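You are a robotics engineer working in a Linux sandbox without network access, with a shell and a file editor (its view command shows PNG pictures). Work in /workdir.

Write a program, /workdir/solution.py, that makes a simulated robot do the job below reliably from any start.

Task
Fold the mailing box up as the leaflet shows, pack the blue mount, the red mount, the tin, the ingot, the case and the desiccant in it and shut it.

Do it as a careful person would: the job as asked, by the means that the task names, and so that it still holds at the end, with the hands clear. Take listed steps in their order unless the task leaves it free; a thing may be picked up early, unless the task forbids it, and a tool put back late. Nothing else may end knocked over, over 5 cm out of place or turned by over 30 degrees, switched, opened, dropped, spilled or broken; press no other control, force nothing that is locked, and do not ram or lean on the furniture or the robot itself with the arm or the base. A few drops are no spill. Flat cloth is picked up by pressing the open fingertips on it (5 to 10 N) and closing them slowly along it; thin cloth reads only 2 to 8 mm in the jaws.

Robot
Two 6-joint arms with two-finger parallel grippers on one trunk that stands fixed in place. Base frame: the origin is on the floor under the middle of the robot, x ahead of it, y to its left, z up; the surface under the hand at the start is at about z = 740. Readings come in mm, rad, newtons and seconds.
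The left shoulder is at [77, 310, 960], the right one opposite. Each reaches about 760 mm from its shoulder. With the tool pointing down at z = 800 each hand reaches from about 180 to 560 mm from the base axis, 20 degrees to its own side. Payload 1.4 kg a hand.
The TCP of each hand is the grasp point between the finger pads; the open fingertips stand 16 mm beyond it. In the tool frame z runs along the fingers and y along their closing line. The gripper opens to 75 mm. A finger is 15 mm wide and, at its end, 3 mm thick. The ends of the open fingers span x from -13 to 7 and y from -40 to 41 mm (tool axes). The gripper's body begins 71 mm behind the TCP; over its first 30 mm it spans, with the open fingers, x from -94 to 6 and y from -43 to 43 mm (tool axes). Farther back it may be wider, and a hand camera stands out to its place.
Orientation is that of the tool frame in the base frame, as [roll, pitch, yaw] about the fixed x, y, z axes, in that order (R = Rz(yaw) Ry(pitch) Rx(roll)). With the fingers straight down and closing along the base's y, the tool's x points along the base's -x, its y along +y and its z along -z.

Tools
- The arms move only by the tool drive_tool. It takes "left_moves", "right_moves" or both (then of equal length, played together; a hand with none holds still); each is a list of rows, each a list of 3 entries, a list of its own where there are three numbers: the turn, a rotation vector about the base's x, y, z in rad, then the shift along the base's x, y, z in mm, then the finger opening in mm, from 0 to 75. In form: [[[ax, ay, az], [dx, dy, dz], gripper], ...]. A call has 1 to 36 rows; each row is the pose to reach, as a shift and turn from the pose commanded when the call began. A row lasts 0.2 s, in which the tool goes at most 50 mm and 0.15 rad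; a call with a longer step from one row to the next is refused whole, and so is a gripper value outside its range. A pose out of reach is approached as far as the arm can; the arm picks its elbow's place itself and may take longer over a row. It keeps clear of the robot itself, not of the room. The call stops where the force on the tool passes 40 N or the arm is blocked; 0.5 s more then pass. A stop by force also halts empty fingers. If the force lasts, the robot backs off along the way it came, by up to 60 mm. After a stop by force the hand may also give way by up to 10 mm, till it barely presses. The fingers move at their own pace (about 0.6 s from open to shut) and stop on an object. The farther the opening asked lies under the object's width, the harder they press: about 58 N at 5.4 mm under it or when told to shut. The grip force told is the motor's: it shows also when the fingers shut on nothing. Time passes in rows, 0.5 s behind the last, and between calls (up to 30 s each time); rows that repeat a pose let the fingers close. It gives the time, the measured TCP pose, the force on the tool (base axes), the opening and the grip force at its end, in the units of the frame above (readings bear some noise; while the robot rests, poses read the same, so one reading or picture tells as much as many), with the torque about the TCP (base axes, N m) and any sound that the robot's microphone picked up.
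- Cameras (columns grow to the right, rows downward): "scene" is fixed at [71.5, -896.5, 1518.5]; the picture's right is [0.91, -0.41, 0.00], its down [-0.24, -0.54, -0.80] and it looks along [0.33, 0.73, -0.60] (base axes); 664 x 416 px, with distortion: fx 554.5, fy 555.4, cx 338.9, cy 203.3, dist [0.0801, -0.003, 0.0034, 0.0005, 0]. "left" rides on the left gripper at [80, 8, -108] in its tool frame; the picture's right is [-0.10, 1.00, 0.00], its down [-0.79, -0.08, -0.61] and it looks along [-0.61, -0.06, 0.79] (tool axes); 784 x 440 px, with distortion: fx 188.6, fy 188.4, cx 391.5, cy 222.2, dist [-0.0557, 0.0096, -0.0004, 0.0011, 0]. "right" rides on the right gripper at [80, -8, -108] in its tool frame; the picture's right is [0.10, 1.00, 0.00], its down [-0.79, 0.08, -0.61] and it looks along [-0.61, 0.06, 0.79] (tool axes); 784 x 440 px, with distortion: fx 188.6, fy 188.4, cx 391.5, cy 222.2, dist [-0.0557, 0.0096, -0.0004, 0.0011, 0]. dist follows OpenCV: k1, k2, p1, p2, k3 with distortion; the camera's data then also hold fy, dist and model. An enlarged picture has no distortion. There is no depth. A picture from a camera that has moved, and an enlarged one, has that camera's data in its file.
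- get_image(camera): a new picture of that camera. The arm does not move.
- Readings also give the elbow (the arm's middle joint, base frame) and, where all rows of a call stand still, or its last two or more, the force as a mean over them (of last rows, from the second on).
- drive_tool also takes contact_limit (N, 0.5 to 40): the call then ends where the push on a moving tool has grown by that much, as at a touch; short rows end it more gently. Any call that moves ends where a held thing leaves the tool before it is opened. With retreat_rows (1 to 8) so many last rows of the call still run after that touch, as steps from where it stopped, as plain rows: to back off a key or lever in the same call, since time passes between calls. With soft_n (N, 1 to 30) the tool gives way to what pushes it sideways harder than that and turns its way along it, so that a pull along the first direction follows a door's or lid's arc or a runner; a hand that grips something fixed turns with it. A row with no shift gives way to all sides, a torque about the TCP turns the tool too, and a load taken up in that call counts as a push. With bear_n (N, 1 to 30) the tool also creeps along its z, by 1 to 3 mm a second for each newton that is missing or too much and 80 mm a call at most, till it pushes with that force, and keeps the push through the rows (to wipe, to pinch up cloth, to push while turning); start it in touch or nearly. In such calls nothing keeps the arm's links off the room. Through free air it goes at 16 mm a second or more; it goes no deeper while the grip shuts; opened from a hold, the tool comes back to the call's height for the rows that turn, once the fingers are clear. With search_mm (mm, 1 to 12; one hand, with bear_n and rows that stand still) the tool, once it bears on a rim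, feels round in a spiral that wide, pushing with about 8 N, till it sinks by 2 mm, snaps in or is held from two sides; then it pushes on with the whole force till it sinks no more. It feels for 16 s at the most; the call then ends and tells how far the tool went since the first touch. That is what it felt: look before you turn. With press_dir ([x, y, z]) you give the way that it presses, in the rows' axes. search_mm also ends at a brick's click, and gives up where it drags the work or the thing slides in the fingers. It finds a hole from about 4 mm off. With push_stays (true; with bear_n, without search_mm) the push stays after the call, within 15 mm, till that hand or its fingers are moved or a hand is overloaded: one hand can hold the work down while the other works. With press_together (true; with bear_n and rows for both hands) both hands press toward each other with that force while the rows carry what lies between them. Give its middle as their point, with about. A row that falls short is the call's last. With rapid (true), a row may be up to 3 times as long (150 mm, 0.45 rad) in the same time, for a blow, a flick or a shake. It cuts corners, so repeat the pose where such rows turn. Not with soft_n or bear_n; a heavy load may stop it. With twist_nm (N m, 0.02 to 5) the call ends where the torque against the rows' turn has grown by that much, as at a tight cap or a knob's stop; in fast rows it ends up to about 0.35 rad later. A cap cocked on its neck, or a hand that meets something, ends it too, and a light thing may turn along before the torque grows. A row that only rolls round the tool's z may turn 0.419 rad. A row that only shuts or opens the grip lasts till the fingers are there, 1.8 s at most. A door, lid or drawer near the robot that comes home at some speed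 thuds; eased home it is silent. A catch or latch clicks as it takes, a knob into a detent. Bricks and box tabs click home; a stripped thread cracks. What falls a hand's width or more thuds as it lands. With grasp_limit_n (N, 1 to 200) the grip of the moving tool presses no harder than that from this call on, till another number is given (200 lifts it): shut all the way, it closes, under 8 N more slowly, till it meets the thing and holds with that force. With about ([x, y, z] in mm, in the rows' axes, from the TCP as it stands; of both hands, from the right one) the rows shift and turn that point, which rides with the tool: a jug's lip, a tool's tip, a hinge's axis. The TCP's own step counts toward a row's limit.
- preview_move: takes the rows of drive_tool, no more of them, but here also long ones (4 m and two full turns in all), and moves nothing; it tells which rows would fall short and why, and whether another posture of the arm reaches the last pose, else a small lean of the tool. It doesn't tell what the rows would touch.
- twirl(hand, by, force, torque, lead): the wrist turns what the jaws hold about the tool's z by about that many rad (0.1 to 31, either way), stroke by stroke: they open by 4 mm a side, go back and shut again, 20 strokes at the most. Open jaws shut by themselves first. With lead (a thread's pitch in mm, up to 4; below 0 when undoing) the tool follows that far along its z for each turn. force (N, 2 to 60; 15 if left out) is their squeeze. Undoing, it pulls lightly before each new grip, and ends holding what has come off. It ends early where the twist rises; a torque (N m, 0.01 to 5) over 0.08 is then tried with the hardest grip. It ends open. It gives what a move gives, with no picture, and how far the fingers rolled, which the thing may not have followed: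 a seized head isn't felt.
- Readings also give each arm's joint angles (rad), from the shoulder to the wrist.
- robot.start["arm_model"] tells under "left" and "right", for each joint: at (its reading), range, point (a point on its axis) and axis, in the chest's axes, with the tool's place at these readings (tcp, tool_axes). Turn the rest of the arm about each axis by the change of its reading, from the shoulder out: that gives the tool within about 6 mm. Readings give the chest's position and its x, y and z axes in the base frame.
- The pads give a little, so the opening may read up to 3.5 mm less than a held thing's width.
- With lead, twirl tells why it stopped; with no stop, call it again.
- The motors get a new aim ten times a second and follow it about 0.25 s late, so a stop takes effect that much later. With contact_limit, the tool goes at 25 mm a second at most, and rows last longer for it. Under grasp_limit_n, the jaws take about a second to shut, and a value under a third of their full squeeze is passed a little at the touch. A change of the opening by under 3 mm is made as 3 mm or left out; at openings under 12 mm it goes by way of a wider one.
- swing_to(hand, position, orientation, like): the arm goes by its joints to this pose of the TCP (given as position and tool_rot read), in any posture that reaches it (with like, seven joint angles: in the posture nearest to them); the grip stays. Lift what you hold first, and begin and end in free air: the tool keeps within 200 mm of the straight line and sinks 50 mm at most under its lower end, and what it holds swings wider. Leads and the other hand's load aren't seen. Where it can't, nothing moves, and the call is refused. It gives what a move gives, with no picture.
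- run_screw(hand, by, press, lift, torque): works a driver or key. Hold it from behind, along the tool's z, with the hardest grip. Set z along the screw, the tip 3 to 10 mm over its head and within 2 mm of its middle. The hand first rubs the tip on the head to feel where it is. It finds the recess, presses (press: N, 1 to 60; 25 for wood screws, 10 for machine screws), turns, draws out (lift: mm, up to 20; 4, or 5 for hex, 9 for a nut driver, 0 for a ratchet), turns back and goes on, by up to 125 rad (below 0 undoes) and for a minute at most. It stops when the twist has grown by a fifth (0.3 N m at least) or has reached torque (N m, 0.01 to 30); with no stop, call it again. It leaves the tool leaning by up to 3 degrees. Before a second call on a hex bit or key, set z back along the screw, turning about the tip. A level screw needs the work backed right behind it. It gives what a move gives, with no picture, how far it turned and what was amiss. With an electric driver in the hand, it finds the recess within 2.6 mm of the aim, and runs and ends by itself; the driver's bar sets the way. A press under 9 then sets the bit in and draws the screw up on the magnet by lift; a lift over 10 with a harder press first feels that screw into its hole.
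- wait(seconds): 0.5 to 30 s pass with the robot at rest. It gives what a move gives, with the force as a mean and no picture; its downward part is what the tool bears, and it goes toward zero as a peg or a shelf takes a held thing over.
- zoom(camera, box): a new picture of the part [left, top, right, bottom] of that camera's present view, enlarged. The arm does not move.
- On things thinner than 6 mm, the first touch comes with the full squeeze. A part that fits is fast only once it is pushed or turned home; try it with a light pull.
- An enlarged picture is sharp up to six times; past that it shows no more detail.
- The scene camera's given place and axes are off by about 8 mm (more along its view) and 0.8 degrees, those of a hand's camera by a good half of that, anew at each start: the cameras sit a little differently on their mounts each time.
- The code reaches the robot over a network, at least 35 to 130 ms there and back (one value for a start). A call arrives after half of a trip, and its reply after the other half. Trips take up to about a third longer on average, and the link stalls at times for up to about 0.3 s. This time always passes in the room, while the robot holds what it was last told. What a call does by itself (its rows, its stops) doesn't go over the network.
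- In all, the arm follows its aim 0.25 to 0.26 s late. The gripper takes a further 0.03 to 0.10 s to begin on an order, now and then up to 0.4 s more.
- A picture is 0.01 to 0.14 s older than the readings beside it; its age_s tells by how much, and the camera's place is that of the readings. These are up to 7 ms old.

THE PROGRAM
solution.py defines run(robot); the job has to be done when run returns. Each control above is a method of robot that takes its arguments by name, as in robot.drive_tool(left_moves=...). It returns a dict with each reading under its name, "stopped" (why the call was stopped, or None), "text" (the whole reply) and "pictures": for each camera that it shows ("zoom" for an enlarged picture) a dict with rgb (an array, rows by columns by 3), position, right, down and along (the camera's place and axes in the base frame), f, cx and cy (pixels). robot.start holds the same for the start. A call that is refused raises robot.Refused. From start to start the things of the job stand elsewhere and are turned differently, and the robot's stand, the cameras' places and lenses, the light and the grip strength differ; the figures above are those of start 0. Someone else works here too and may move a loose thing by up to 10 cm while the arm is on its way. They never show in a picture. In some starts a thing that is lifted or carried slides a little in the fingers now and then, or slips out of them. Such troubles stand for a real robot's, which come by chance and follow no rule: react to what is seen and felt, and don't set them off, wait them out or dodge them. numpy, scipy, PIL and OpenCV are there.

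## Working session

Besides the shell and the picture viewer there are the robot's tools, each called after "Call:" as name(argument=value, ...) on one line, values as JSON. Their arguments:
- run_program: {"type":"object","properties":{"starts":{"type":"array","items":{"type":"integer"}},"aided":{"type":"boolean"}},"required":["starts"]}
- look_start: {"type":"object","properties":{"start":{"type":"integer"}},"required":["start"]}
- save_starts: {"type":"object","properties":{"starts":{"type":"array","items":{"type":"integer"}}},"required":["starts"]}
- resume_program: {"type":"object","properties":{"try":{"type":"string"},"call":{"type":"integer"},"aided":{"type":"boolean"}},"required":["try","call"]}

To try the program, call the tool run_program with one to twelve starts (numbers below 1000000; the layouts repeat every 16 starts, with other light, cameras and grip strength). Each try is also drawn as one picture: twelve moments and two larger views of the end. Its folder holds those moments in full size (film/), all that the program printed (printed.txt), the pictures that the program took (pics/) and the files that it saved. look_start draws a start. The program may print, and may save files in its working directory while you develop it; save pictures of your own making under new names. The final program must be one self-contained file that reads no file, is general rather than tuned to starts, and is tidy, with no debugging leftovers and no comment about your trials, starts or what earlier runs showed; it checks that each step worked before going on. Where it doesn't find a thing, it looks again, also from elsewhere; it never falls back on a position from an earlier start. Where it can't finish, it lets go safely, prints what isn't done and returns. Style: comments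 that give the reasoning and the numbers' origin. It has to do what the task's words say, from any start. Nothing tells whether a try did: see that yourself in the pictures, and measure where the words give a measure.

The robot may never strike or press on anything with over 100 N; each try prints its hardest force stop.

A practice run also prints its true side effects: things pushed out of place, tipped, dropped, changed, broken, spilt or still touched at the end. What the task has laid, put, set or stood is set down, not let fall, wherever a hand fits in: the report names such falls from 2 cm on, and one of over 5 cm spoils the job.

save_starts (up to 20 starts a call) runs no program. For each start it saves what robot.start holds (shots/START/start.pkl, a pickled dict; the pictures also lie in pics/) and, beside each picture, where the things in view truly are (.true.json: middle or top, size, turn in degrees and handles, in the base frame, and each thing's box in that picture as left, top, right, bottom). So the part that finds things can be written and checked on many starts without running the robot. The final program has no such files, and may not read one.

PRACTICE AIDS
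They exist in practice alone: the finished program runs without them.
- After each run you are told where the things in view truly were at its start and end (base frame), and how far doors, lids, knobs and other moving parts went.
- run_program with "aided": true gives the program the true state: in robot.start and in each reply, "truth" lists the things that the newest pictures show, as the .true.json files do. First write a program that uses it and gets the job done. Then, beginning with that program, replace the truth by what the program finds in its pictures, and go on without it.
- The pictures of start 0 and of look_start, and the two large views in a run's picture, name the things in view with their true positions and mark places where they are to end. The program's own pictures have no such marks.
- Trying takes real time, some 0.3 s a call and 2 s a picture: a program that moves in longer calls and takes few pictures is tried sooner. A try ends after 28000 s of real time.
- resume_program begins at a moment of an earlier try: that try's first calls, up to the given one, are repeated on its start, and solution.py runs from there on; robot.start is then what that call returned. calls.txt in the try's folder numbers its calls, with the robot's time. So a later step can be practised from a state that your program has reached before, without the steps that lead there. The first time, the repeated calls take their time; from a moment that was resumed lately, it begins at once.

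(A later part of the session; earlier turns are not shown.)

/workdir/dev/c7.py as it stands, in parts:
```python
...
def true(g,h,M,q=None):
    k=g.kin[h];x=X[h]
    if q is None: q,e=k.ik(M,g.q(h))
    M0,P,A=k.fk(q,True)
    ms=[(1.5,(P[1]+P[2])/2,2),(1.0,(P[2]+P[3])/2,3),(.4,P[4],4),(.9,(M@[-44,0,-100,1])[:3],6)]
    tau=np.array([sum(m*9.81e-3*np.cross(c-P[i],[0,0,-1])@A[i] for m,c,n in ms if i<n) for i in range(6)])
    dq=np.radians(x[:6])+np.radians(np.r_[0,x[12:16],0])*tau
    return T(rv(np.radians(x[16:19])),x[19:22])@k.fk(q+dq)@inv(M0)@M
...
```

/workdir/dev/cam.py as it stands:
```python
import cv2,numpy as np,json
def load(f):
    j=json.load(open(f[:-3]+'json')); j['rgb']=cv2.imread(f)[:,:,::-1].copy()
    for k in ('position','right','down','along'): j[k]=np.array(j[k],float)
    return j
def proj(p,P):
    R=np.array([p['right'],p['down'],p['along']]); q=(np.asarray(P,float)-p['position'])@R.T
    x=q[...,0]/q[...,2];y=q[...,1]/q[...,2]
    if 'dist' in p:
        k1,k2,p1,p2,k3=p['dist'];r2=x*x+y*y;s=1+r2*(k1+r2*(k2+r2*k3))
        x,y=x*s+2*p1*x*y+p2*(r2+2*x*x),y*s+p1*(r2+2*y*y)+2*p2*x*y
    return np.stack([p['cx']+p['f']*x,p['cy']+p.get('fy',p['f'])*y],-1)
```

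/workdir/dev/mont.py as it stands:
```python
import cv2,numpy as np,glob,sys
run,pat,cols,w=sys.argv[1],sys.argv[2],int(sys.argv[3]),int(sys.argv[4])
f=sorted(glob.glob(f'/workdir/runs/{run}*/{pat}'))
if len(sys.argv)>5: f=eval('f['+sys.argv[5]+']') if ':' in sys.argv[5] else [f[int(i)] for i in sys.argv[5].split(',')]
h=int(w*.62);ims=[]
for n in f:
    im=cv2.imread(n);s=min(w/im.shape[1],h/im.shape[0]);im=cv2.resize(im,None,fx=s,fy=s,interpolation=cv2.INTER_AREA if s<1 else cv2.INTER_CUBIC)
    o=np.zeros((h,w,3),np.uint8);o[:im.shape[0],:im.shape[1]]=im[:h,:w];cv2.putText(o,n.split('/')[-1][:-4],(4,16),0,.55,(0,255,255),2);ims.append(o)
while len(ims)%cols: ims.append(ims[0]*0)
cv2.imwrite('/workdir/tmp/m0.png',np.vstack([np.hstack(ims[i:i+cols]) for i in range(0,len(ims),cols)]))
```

Call:
resume_program(try="058_start7", call=468, aided=true)

```text
start 7: the program ran to its end; ended at 913 s after 40 calls; force stops 0; side effects: none; picture: runs/059_start7/film.png
truly, at the start (base frame, mm): mailing box middle [468.0, 92.0, 741.0], turned -3.0 degrees; blue mount middle [373.0, -186.0, 749.0], turned -61.0 degrees; mailing box inside top [468.0, 94.0, 743.0], turned -3.0 degrees; red mount middle [502.0, -272.0, 749.0], turned -158.0 degrees; tin middle [481.0, -377.0, 750.0], turned 49.0 degrees; ingot middle [696.0, -197.0, 748.0], turned -62.0 degrees; case middle [607.0, -236.0, 749.0], turned 175.0 degrees; desiccant middle [401.0, -302.0, 751.0], turned 25.0 degrees; mailing box left front ear middle [342.0, -14.0, 741.0], turned to -0.0 degrees (shut 90.0, open 0.0); mailing box left side middle [348.0, 99.0, 741.0], turned to 0.0 degrees (shut 90.0, open 0.0); mailing box left back ear middle [354.0, 209.0, 741.0], turned to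 0.0 degrees (shut 90.0, open 0.0); mailing box front wall middle [463.0, -18.0, 741.0], turned to -0.0 degrees (shut 90.0, open 0.0); mailing box wall top middle [461.0, -45.0, 741.0], turned to -0.0 degrees (shut 90.0, open 0.0); mailing box inner wall middle [460.0, -72.0, 741.0], turned to 0.0 degrees (shut 90.0, open 0.0); mailing box back wall middle [474.0, 203.0, 741.0], turned to -0.0 degrees (shut 90.0, open 0.0); mailing box left lid wing middle [369.0, 317.0, 741.0], turned to 0.0 degrees (shut 90.0, open 0.0)
truly, at the end (base frame, mm): mailing box middle [403.0, 46.0, 741.0], turned -1.0 degrees; mailing box inside top [403.0, 48.0, 743.0], turned -1.0 degrees; ingot middle [696.0, -197.0, 748.0], turned -62.0 degrees; case middle [607.0, -236.0, 749.0], turned 175.0 degrees; mailing box wall top middle [402.0, -37.0, 790.0], turned to 81.6 degrees (shut 90.0, open 0.0); mailing box inner wall middle [402.0, -34.0, 767.0], turned to 98.8 degrees (shut 90.0, open 0.0); mailing box front wall middle [402.0, -41.0, 766.0], turned to 89.6 degrees (shut 90.0, open 0.0); mailing box lid flap middle [402.0, -30.0, 763.0], turned to 83.3 degrees (shut 90.0, open 0.0); mailing box lid middle [403.0, 53.0, 786.0], turned to 94.8 degrees (shut 90.0, open 0.0); mailing box left front ear middle [335.0, -36.0, 766.0], turned to 89.6 degrees (shut 90.0, open 0.0); mailing box left lid wing middle [311.0, 52.0, 767.0], turned to 87.8 degrees (shut 90.0, open 0.0); mailing box left side middle [307.0, 48.0, 766.0], turned to 89.6 degrees (shut 90.0, open 0.0); mailing box right lid wing middle [496.0, 49.0, 767.0], turned to 88.5 degrees (shut 90.0, open 0.0); mailing box right side middle [500.0, 45.0, 766.0], turned to 89.6 degrees (shut 90.0, open 0.0); mailing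 box back wall middle [405.0, 134.0, 766.0], turned to 87.5 degrees (shut 90.0, open 0.0); mailing box left back ear middle [335.0, 131.0, 766.0], turned to 89.6 degrees (shut 90.0, open 0.0)
truly, parts that move: mailing box left front ear turns from 90 (shut) to 0 (open) degrees: -0 at the start, -0 to 89.6 on the way, 89.6 at the end; mailing box left side turns from 90 (shut) to 0 (open) degrees: 0 at the start, 0 to 89.6 on the way, 89.6 at the end; mailing box left back ear turns from 90 (shut) to 0 (open) degrees: 0 at the start, 0 to 89.6 on the way, 89.6 at the end; mailing box front wall turns from 90 (shut) to 0 (open) degrees: -0 at the start, -0 to 89.6 on the way, 89.6 at the end; mailing box wall top turns from 90 (shut) to 0 (open) degrees: -0 at the start, -0 to 81.6 on the way, 81.6 at the end; mailing box inner wall turns from 90 (shut) to 0 (open) degrees: 0 at the start, 0 to 98.9 on the way, 98.8 at the end; mailing box back wall turns from 90 (shut) to 0 (open) degrees: -0 at the start, -0 to 90.5 on the way, 87.5 at the end; mailing box left lid wing turns from 90 (shut) to 0 (open) degrees: 0 at the start, 0 to 87.8 on the way, 87.8 at the end
```

```bash
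cd /workdir; grep -v '] go' runs/059*/log.txt | cut -c1-220; python3 dev/mont.py 059 'pics/*zoom.png' 5 340 -15:
```

```text
[470]     tip right [  0.7 -73.1  54.4] o 56.1 grip 0.9 [-0.1  3.5 -2.6]
[471]     (-72, 57, 30) {'flap': 89.1} [404, 46, 741] -1.0
[473]     tip right [  0.7 -69.8  54.4] o 56.3 grip 1.1 [-1.   2.7  0.2]
[474]     (-69, 57, 28) {'flap': 94.1} [404, 46, 741] -1.0
[476]     tip right [  0.1 -67.4  58.1] o 56.3 grip 1.0 [-0.7  3.4 -1.4]
[477]     (-67, 57, 24) {'lid': 78.3, 'flap': 97.7} [403, 46, 741] -1.0
[479]     tip right [ -0.4 -68.8  56. ] o 56.3 grip 1.8 [-0.4  3.9 -3.2]
[480]     (-67, 57, 18) {'lid': 81.0, 'flap': 94.6} [403, 46, 741] -1.0
[482]     tip right [ -0.6 -69.8  56.4] o 56.1 grip 1.2 [-0.3  3.4 -2.8]
[483]     (-70, 57, 13) {'lid': 83.0, 'flap': 91.2} [403, 46, 741] -1.0
[485]     tip right [ -0.6 -70.6  58.4] o 55.9 grip 0.1 [ 0.5  1.6 -3.8]
[486]     (-76, 57, 8) {} [403, 46, 741] -1.0
[488]     eased {} [403, 46, 741] -1.0
[491]     free {} [403, 46, 741] -1.0
[493]     free {} [403, 46, 741] -1.0
[495]     tip left [ -2.3 -33.2  50.2] o 0.0 grip 41.5
[496]     3 {'lid': 94.2, 'flap': 85.4} [403, 46, 741] -1.0
[497]     tip left [ -2.4 -32.   49.1] o 0.0 grip 41.4
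[498]     8 {'wall top': 81.6, 'flap': 83.7} [403, 46, 741] -1.0
[499]     tip left [ -3.3 -31.4  47.2] o 0.0 grip 42.1
[500]     14 {} [403, 46, 741] -1.0
[502]     tip left [ -1.4 -25.4  85. ] o 0.0 grip 41.5
[503]     up {} [403, 46, 741] -1.0
[506]     later {} [403, 46, 741] -1.0
[508]     later {} [403, 46, 741] -1.0
```

View /workdir/tmp/m0.png

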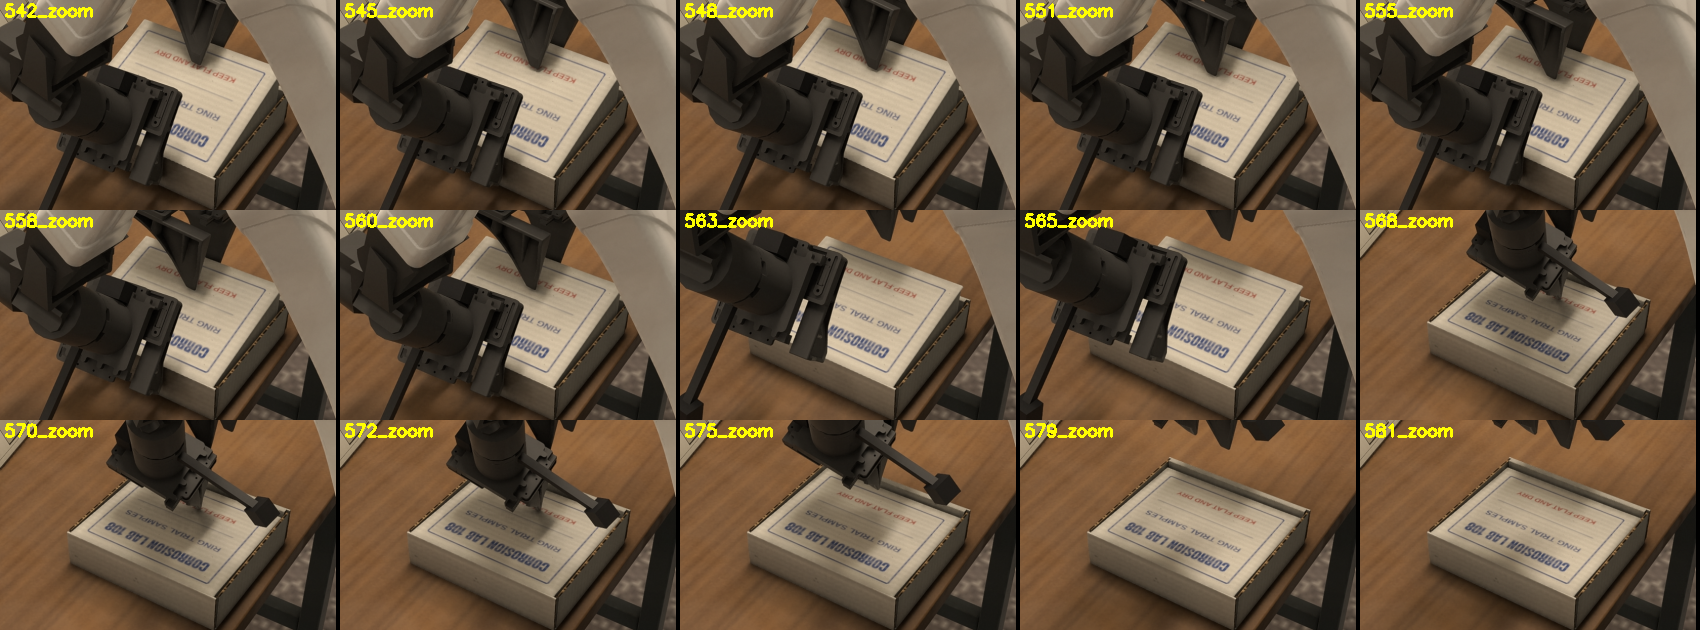

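```bash
cd /workdir; cat tmp/top2.py; python3 tmp/cal2.py | head -60; cat shots/7/pics/000_scene.true.json | head -c 900; python3 - <<'E'
import json,numpy as np,glob
for k in range(16):
    t={}
    for f in glob.glob(f'shots/{k}/pics/*.true.json'):
        j=json.load(open(f));j=j if isinstance(j,list) else j.get('things',j)
        for x in j: t[x['name']]=x
    b=t['mailing box'];a=np.radians(b['yaw']);R=np.array([[np.cos(a),np.sin(a)],[-np.sin(a),np.cos(a)]])
    L=lambda n:(R@(np.array(t[n]['centre'][:2])-b['centre'][:2])).round().astype(int).tolist() if n in t else None
    print(k,b['centre'],b['yaw'],'leaf',L('leaflet'),t.get('leaflet',{}).get('yaw',0)-b['yaw'],[L(n) for n in ('blue mount','red mount','tin','ingot','case','desiccant')],[n for n in t if 'mailing' not in n and n not in ('blue mount','red mount','tin','ingot','case','desiccant','leaflet')])
E
```

```text
import sys;sys.path.insert(0,'/workdir/dev')
from cam import *
import pickle,cv2,numpy as np
s=.36;X0,X1,Y0,Y1=50,850,-520,860
xs=np.arange(X1,X0,-1/s);ys=np.arange(Y1,Y0,-1/s);Yg,Xg=np.meshgrid(ys,xs);P=np.stack([Xg,Yg,Xg*0+740],-1).reshape(-1,3)
T=[]
for i in range(16):
    c=pickle.load(open(f'/workdir/shots/{i}/start.pkl','rb'))['pictures']['scene'];uv=proj(c,P).reshape(len(xs),len(ys),2).astype('f4')
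    im=cv2.remap(np.ascontiguousarray(c['rgb'][...,::-1]),uv[...,0],uv[...,1],cv2.INTER_LINEAR)
    for x in (300,550): cv2.line(im,(0,int((X1-x)*s)),(999,int((X1-x)*s)),(0,255,255),1)
    for y in (-200,0,200,400,600): cv2.line(im,(int((Y1-y)*s),0),(int((Y1-y)*s),999),(255,255,0) if y else (0,0,255),1)
    cv2.putText(im,str(i),(3,14),0,.5,(255,255,255),2);T.append(im)
cv2.imwrite('/workdir/tmp/m0.png',np.vstack([np.hstack(T[4*r:4*r+4]) for r in range(4)]))
fk vs reading [0.31 0.29 0.28]
left off [ 0.02 -2.32  3.64 -3.91  0.18  0.4  -0.5   0.27  0.24 -0.88 -0.51 -1.53  0.    0.    0.    0.    0.   -0.    0.   -0.    0.    0.  ] 
  rms [1.62 1.45 1.83 0.33 0.35 0.18]
left +sag [ 0.02 -4.65  3.8  -3.55  0.18  0.41 -0.59  0.27  0.25 -0.84 -2.04  0.74  0.21 -0.05  0.63  1.05  0.   -0.    0.   -0.    0.   -0.  ] 
  rms [1.17 1.43 1.14 0.36 0.33 0.19]
left +base [-0.68 -0.86  1.14 -2.72 -0.23  0.27 -0.52  0.22  0.19 -0.37 -0.57 -0.02  0.1  -0.02  0.61  0.77  0.16 -1.33 -0.5  10.78  3.58 -2.91] 
  rms [0.56 0.96 0.7  0.17 0.25 0.14]
[[-0.3  -2.14  0.33  0.2   0.04 -0.16]
 [-0.47  0.79 -0.48 -0.09 -0.2  -0.12]
 [ 0.08  0.38  0.78 -0.17  0.43 -0.2 ]
 [-0.02  0.83  1.15  0.06 -0.02  0.24]
 [ 0.25 -0.86  1.12  0.24  0.33 -0.12]
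 [-0.26  0.03 -0.71 -0.07  0.09 -0.14]
 [ 0.15  0.28 -0.19 -0.12  0.11 -0.06]
 [ 0.46  0.73 -0.22 -0.21  0.05 -0.01]
 [ 1.05  1.16  0.77  0.04 -0.1  -0.01]
 [-0.22  0.54 -1.07 -0.07 -0.49  0.12]
 [ 0.24  0.52 -0.53  0.43 -0.23  0.15]
 [-0.88 -1.37 -0.24 -0.03 -0.34  0.17]
 [ 1.21  0.89  0.34 -0.14  0.18 -0.08]
 [-0.7  -0.46 -1.06 -0.01 -0.31 -0.11]
 [-0.38 -1.25 -0.06 -0.03  0.16 -0.21]]
fk vs reading [0.21 0.34 0.21]
right off [-0.87  1.32 -0.85  0.68 -1.34  2.43  0.04 -0.08 -0.24  3.3  -1.1   1.62 -0.    0.    0.   -0.   -0.   -0.    0.    0.    0.    0.  ] 
  rms [1.39 1.42 0.71 0.15 0.34 0.2 ]
right +sag [-0.88  1.56 -0.64  0.63 -1.34  2.43  0.02 -0.08 -0.25  3.29 -1.96  2.62 -0.04 -0.04  0.43 -0.03 -0.   -0.    0.    0.    0.    0.  ] 
  rms [1.37 1.4  0.77 0.14 0.3  0.21]
right +base [-1.44  0.71 -0.05  0.33 -1.82  2.11 -0.11  0.01 -0.12  2.46 -2.59  2.72 -0.06  0.14  0.36  0.02 -0.53 -0.3   0.13  3.9  -2.79 -4.2 ] 
  rms [1.02 0.97 0.91 0.16 0.3  0.15]
[[ 0.43 -0.03 -0.38 -0.12 -0.05 -0.09]
 [ 1.08 -1.13  1.19  0.19  0.54 -0.21]
 [-0.13  0.12 -0.89 -0.16  0.19  0.17]
 [-0.34 -0.08 -0.15 -0.05 -0.07 -0.05]
 [ 1.31 -1.8   1.82  0.29  0.45  0.25]
 [ 0.26  1.3  -0.72 -0.13 -0.21  0.14]
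 [-2.23  0.89 -0.46 -0.14 -0.36  0.09]
 [-0.31  0.67 -0.48 -0.1  -0.11  0.11]]
{"time_s": 0.0, "things": [{"name": "mailing box", "centre": [468.0, 92.0, 741.0], "size": [193.0, 173.0, 3.0], "yaw": -3.0, "tilt": 0, "foot_top_z": [740.0, 743.0], "box": [284, 198, 400, 276]}, {"name": "blue mount", "centre": [373.0, -186.0, 749.0], "size": [40.0, 40.0, 18.0], "yaw": -61.0, "tilt": 0, "foot_top_z": [740.0, 758.0], "box": [426, 177, 439, 190]}, {"name": "mailing box inside", "top": [468.0, 94.0, 743.0], "size": [166.0, 136.0], "yaw": -3.0}, {"name": "red mount", "centre": [502.0, -272.0, 749.0], "size": [40.0, 40.0, 18.0], "yaw": -158.0, "tilt": 0, "foot_top_z": [740.0, 758.0], "box": [396, 149, 409, 159]}, {"name": "tin", "centre": [481.0, -377.0, 750.0], "size": [48.0, 48.0, 20.0], "yaw": 49.0, "tilt": 0, "foot_top_z": [740.0, 760.0], "box": [419, 134, 425, 143]}, {"name": "ingot", "centre": [696.0, -197.0, 748.0], "size": [50.0, 28.0, 17.0], "yaw": -62.0, "tilt": 0,0 [472.0, 135.0, 741.0] -4.0 leaf None 4.0 [[32, -301], [15, -367], [-98, -250], [162, -176], [-99, -387], [49, -235]] []
1 [362.0, 145.0, 741.0] 48.0 leaf None -48.0 [[-327, -99], [-377, -248], [-224, -122], [-187, -335], [-256, -260], [-193, -242]] []
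2 [363.0, 121.0, 741.0] -15.0 leaf None 15.0 [[25, -241], [152, -244], [-45, -361], [166, -379], [213, -186], [196, -116]] []
3 [440.0, 158.0, 741.0] 25.0 leaf None -25.0 [[-114, -396], [-224, -324], [-203, -234], [64, -286], [-100, -323], [118, -408]] []
4 [419.0, 184.0, 741.0] -2.0 leaf None 2.0 [[53, -328], [-118, -385], [-85, -261], [-49, -472], [-6, -242], [149, -286]] []
5 [380.0, 240.0, 741.0] 16.0 leaf None -16.0 [[-222, -300], [-26, -280], [63, -447], [-22, -362], [-148, -376], [122, -258]] []
6 [342.0, 243.0, 741.0] -33.0 leaf None 33.0 [[58, -275], [130, -255], [98, -344], [159, -149], [408, -193], [198, -285]] []
7 [468.0, 92.0, 741.0] -3.0 leaf None 3.0 [[-80, -283], [53, -362], [38, -468], [243, -277], [156, -320], [-46, -397]] []
8 [442.0, 260.0, 741.0] 6.0 leaf None -6.0 [[-31, -473], [-174, -265], [-138, -550], [9, -252], [-6, -383], [133, -373]] []
9 [374.0, 107.0, 741.0] 7.0 leaf None -7.0 [[-185, -193], [-135, -326], [-190, -480], [-61, -354], [-53, -479], [6, -398]] []
10 [409.0, 154.0, 741.0] 24.0 leaf None -24.0 [[-78, -261], [-293, -427], [-246, -275], [-166, -184], [-102, -360], [57, -355]] []
11 [486.0, 104.0, 741.0] 12.0 leaf None -12.0 [[-235, -189], [-3, -299], [-201, -353], [-52, -373], [59, -308], [-135, -453]] []
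12 [432.0, 135.0, 741.0] 17.0 leaf None -17.0 [[54, -334], [-204, -290], [-145, -430], [-50, -344], [-35, -464], [-48, -243]] []
13 [478.0, 179.0, 741.0] 16.0 leaf None -16.0 [[78, -371], [-154, -292], [-51, -306], [-126, -208], [-176, -390], [15, -247]] []
14 [496.0, 235.0, 741.0] -31.0 leaf None 31.0 [[146, -216], [347, -454], [223, -455], [353, -277], [285, -231], [106, -430]] []
15 [448.0, 135.0, 741.0] -10.0 leaf None 10.0 [[222, -106], [34, -261], [271, -280], [-85, -237], [106, -220], [10, -364]] []
```

```bash
cd /workdir; python3 tmp/top2.py
```

```text
(no output)
```

View /workdir/tmp/m0.png

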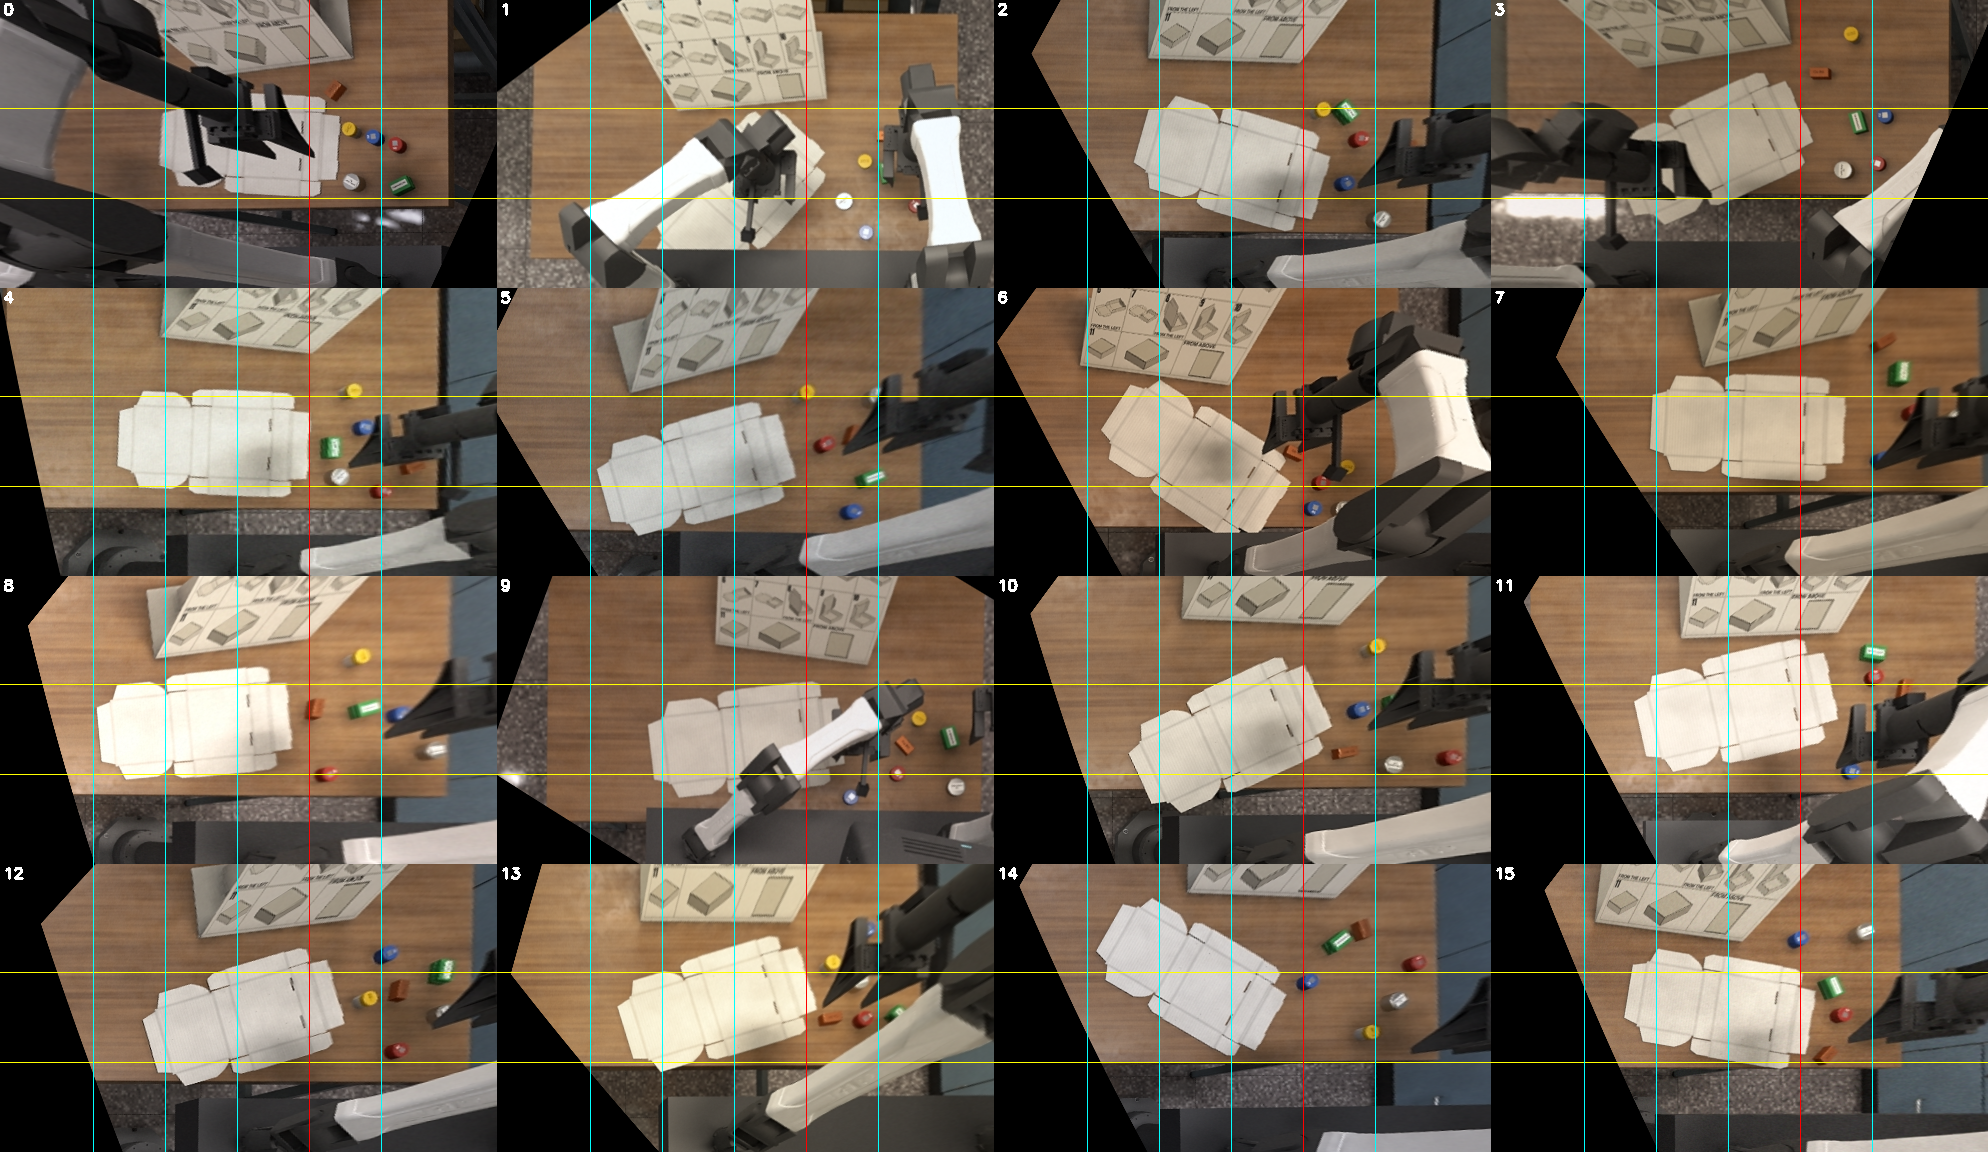

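```bash
cd /workdir; python3 - <<'E'
import cv2,numpy as np
T=[cv2.resize(cv2.imread(f'shots/{k}/pics/000_{h}.png'),(490,275),interpolation=cv2.INTER_AREA) for k in (0,1,3,6,8,9,13,14) for h in ('left','right')]
cv2.imwrite('tmp/m0.png',np.vstack([np.hstack(T[4*r:4*r+4]) for r in range(4)]))
import pickle
for k in range(16):
    s=pickle.load(open(f'shots/{k}/start.pkl','rb'));p=s['pictures']['left']
    print(k,s['left_position'],s['right_position'],p['rgb'].shape,round(p['f'],1),s['pictures']['right']['rgb'].shape,s['pictures']['scene']['rgb'].shape,s['chest position'])
print({k:v for k,v in p.items() if k!='rgb'}); print(s['arm_model']['left'])
E
```

```text
0 [350.7, 491.6, 951.1] [337.2, -204.2, 976.9] (440, 784, 3) 188.6 (440, 784, 3) (416, 664, 3) [-0.0, 0.1, 960.1]
1 [270.4, 44.8, 952.9] [297.3, -260.2, 996.3] (440, 784, 3) 188.6 (440, 784, 3) (416, 664, 3) [0.0, -0.1, 960.0]
2 [270.8, 41.0, 951.7] [287.6, -170.5, 999.9] (440, 784, 3) 188.6 (440, 784, 3) (416, 664, 3) [0.0, 0.0, 960.0]
3 [263.9, 68.3, 986.1] [297.2, -558.7, 951.3] (440, 784, 3) 188.6 (440, 784, 3) (416, 664, 3) [0.1, 0.1, 959.8]
4 [322.3, 92.0, 951.4] [318.5, -233.5, 1025.9] (440, 784, 3) 188.6 (440, 784, 3) (416, 664, 3) [0.1, 0.0, 960.1]
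5 [309.4, 128.1, 951.2] [256.9, -470.0, 976.0] (440, 784, 3) 188.6 (440, 784, 3) (416, 664, 3) [-0.2, 0.1, 959.8]
6 [333.9, 210.3, 951.6] [310.5, -112.7, 952.5] (440, 784, 3) 188.6 (440, 784, 3) (416, 664, 3) [-0.0, -0.0, 959.9]
7 [270.8, 43.1, 951.7] [316.5, -284.7, 951.5] (440, 784, 3) 188.6 (440, 784, 3) (416, 664, 3) [-0.2, -0.1, 959.9]
8 [321.8, 100.5, 952.5] [281.9, -178.8, 1016.5] (440, 784, 3) 188.6 (440, 784, 3) (416, 664, 3) [-0.1, 0.0, 960.1]
9 [267.7, -51.1, 975.5] [302.0, -357.1, 997.9] (440, 784, 3) 188.6 (440, 784, 3) (416, 664, 3) [0.1, -0.1, 960.0]
10 [324.7, 76.7, 953.5] [329.3, -218.5, 992.5] (440, 784, 3) 188.6 (440, 784, 3) (416, 664, 3) [0.1, 0.1, 960.2]
11 [271.9, 31.2, 981.8] [321.0, -228.8, 1008.0] (440, 784, 3) 188.6 (440, 784, 3) (416, 664, 3) [0.1, -0.0, 960.0]
12 [271.1, 48.6, 992.1] [361.8, -221.6, 951.2] (440, 784, 3) 188.6 (440, 784, 3) (416, 664, 3) [0.0, 0.0, 960.0]
13 [314.8, 111.6, 952.2] [343.8, -193.6, 951.3] (440, 784, 3) 188.6 (440, 784, 3) (416, 664, 3) [-0.1, -0.3, 960.1]
14 [261.1, 71.1, 996.6] [343.9, -253.1, 952.8] (440, 784, 3) 188.6 (440, 784, 3) (416, 664, 3) [-0.3, -0.1, 960.0]
15 [317.3, 102.5, 951.9] [374.2, -230.9, 951.0] (440, 784, 3) 188.6 (440, 784, 3) (416, 664, 3) [-0.2, 0.1, 960.1]
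{'position': array([ 237.3,  112.3, 1059.2]), 'right': array([ 0.1003,  0.9949, -0.009 ]), 'down': array([ 0.7843, -0.0735,  0.616 ]), 'along': array([ 0.6122, -0.0688, -0.7877]), 'f': 188.6, 'cx': 391.5, 'cy': 222.2, 'fy': 188.4, 'dist': array([-0.0557,  0.0096, -0.0004,  0.0011,  0.    ]), 'model': 'radial', 'age_s': 0.044}
{'at': [0.57701, 0.33545, 0.0, 1.54252, 1.25681, 1.56364, 0.57317], 'range': [[-2.58309, 3.01942], [-1.53589, 2.05949], [0.0, 0.0], [0.03491, 3.05433], [-1.53589, 1.53589], [0.03491, 3.10669], [-2.05949, 2.05949]], 'point': [[60.0, 300.0, -40.9], [76.7, 289.1, 0.0], [76.7, 289.1, 0.0], [149.6, 241.6, 249.3], [360.5, 104.3, 232.4], [394.0, 82.5, 158.7], [361.0, 103.7, 123.1]], 'axis': [[0.0, 0.0, -1.0], [0.5456, 0.8381, 0.0], [0.0, 0.0, 0.0], [0.5456, 0.8381, 0.0], [0.5456, 0.8381, 0.0], [0.8381, -0.5456, 0.0068], [-0.0018, 0.0097, 1.0]], 'slides': [False, False, False, False, False, False, False], 'tcp': [317.2, 102.6, -8.0], 'tool_axes': [[-1.0, 0.004, -0.0018], [0.004, 0.9999, -0.0097], [0.0018, -0.0097, -1.0]]}
```

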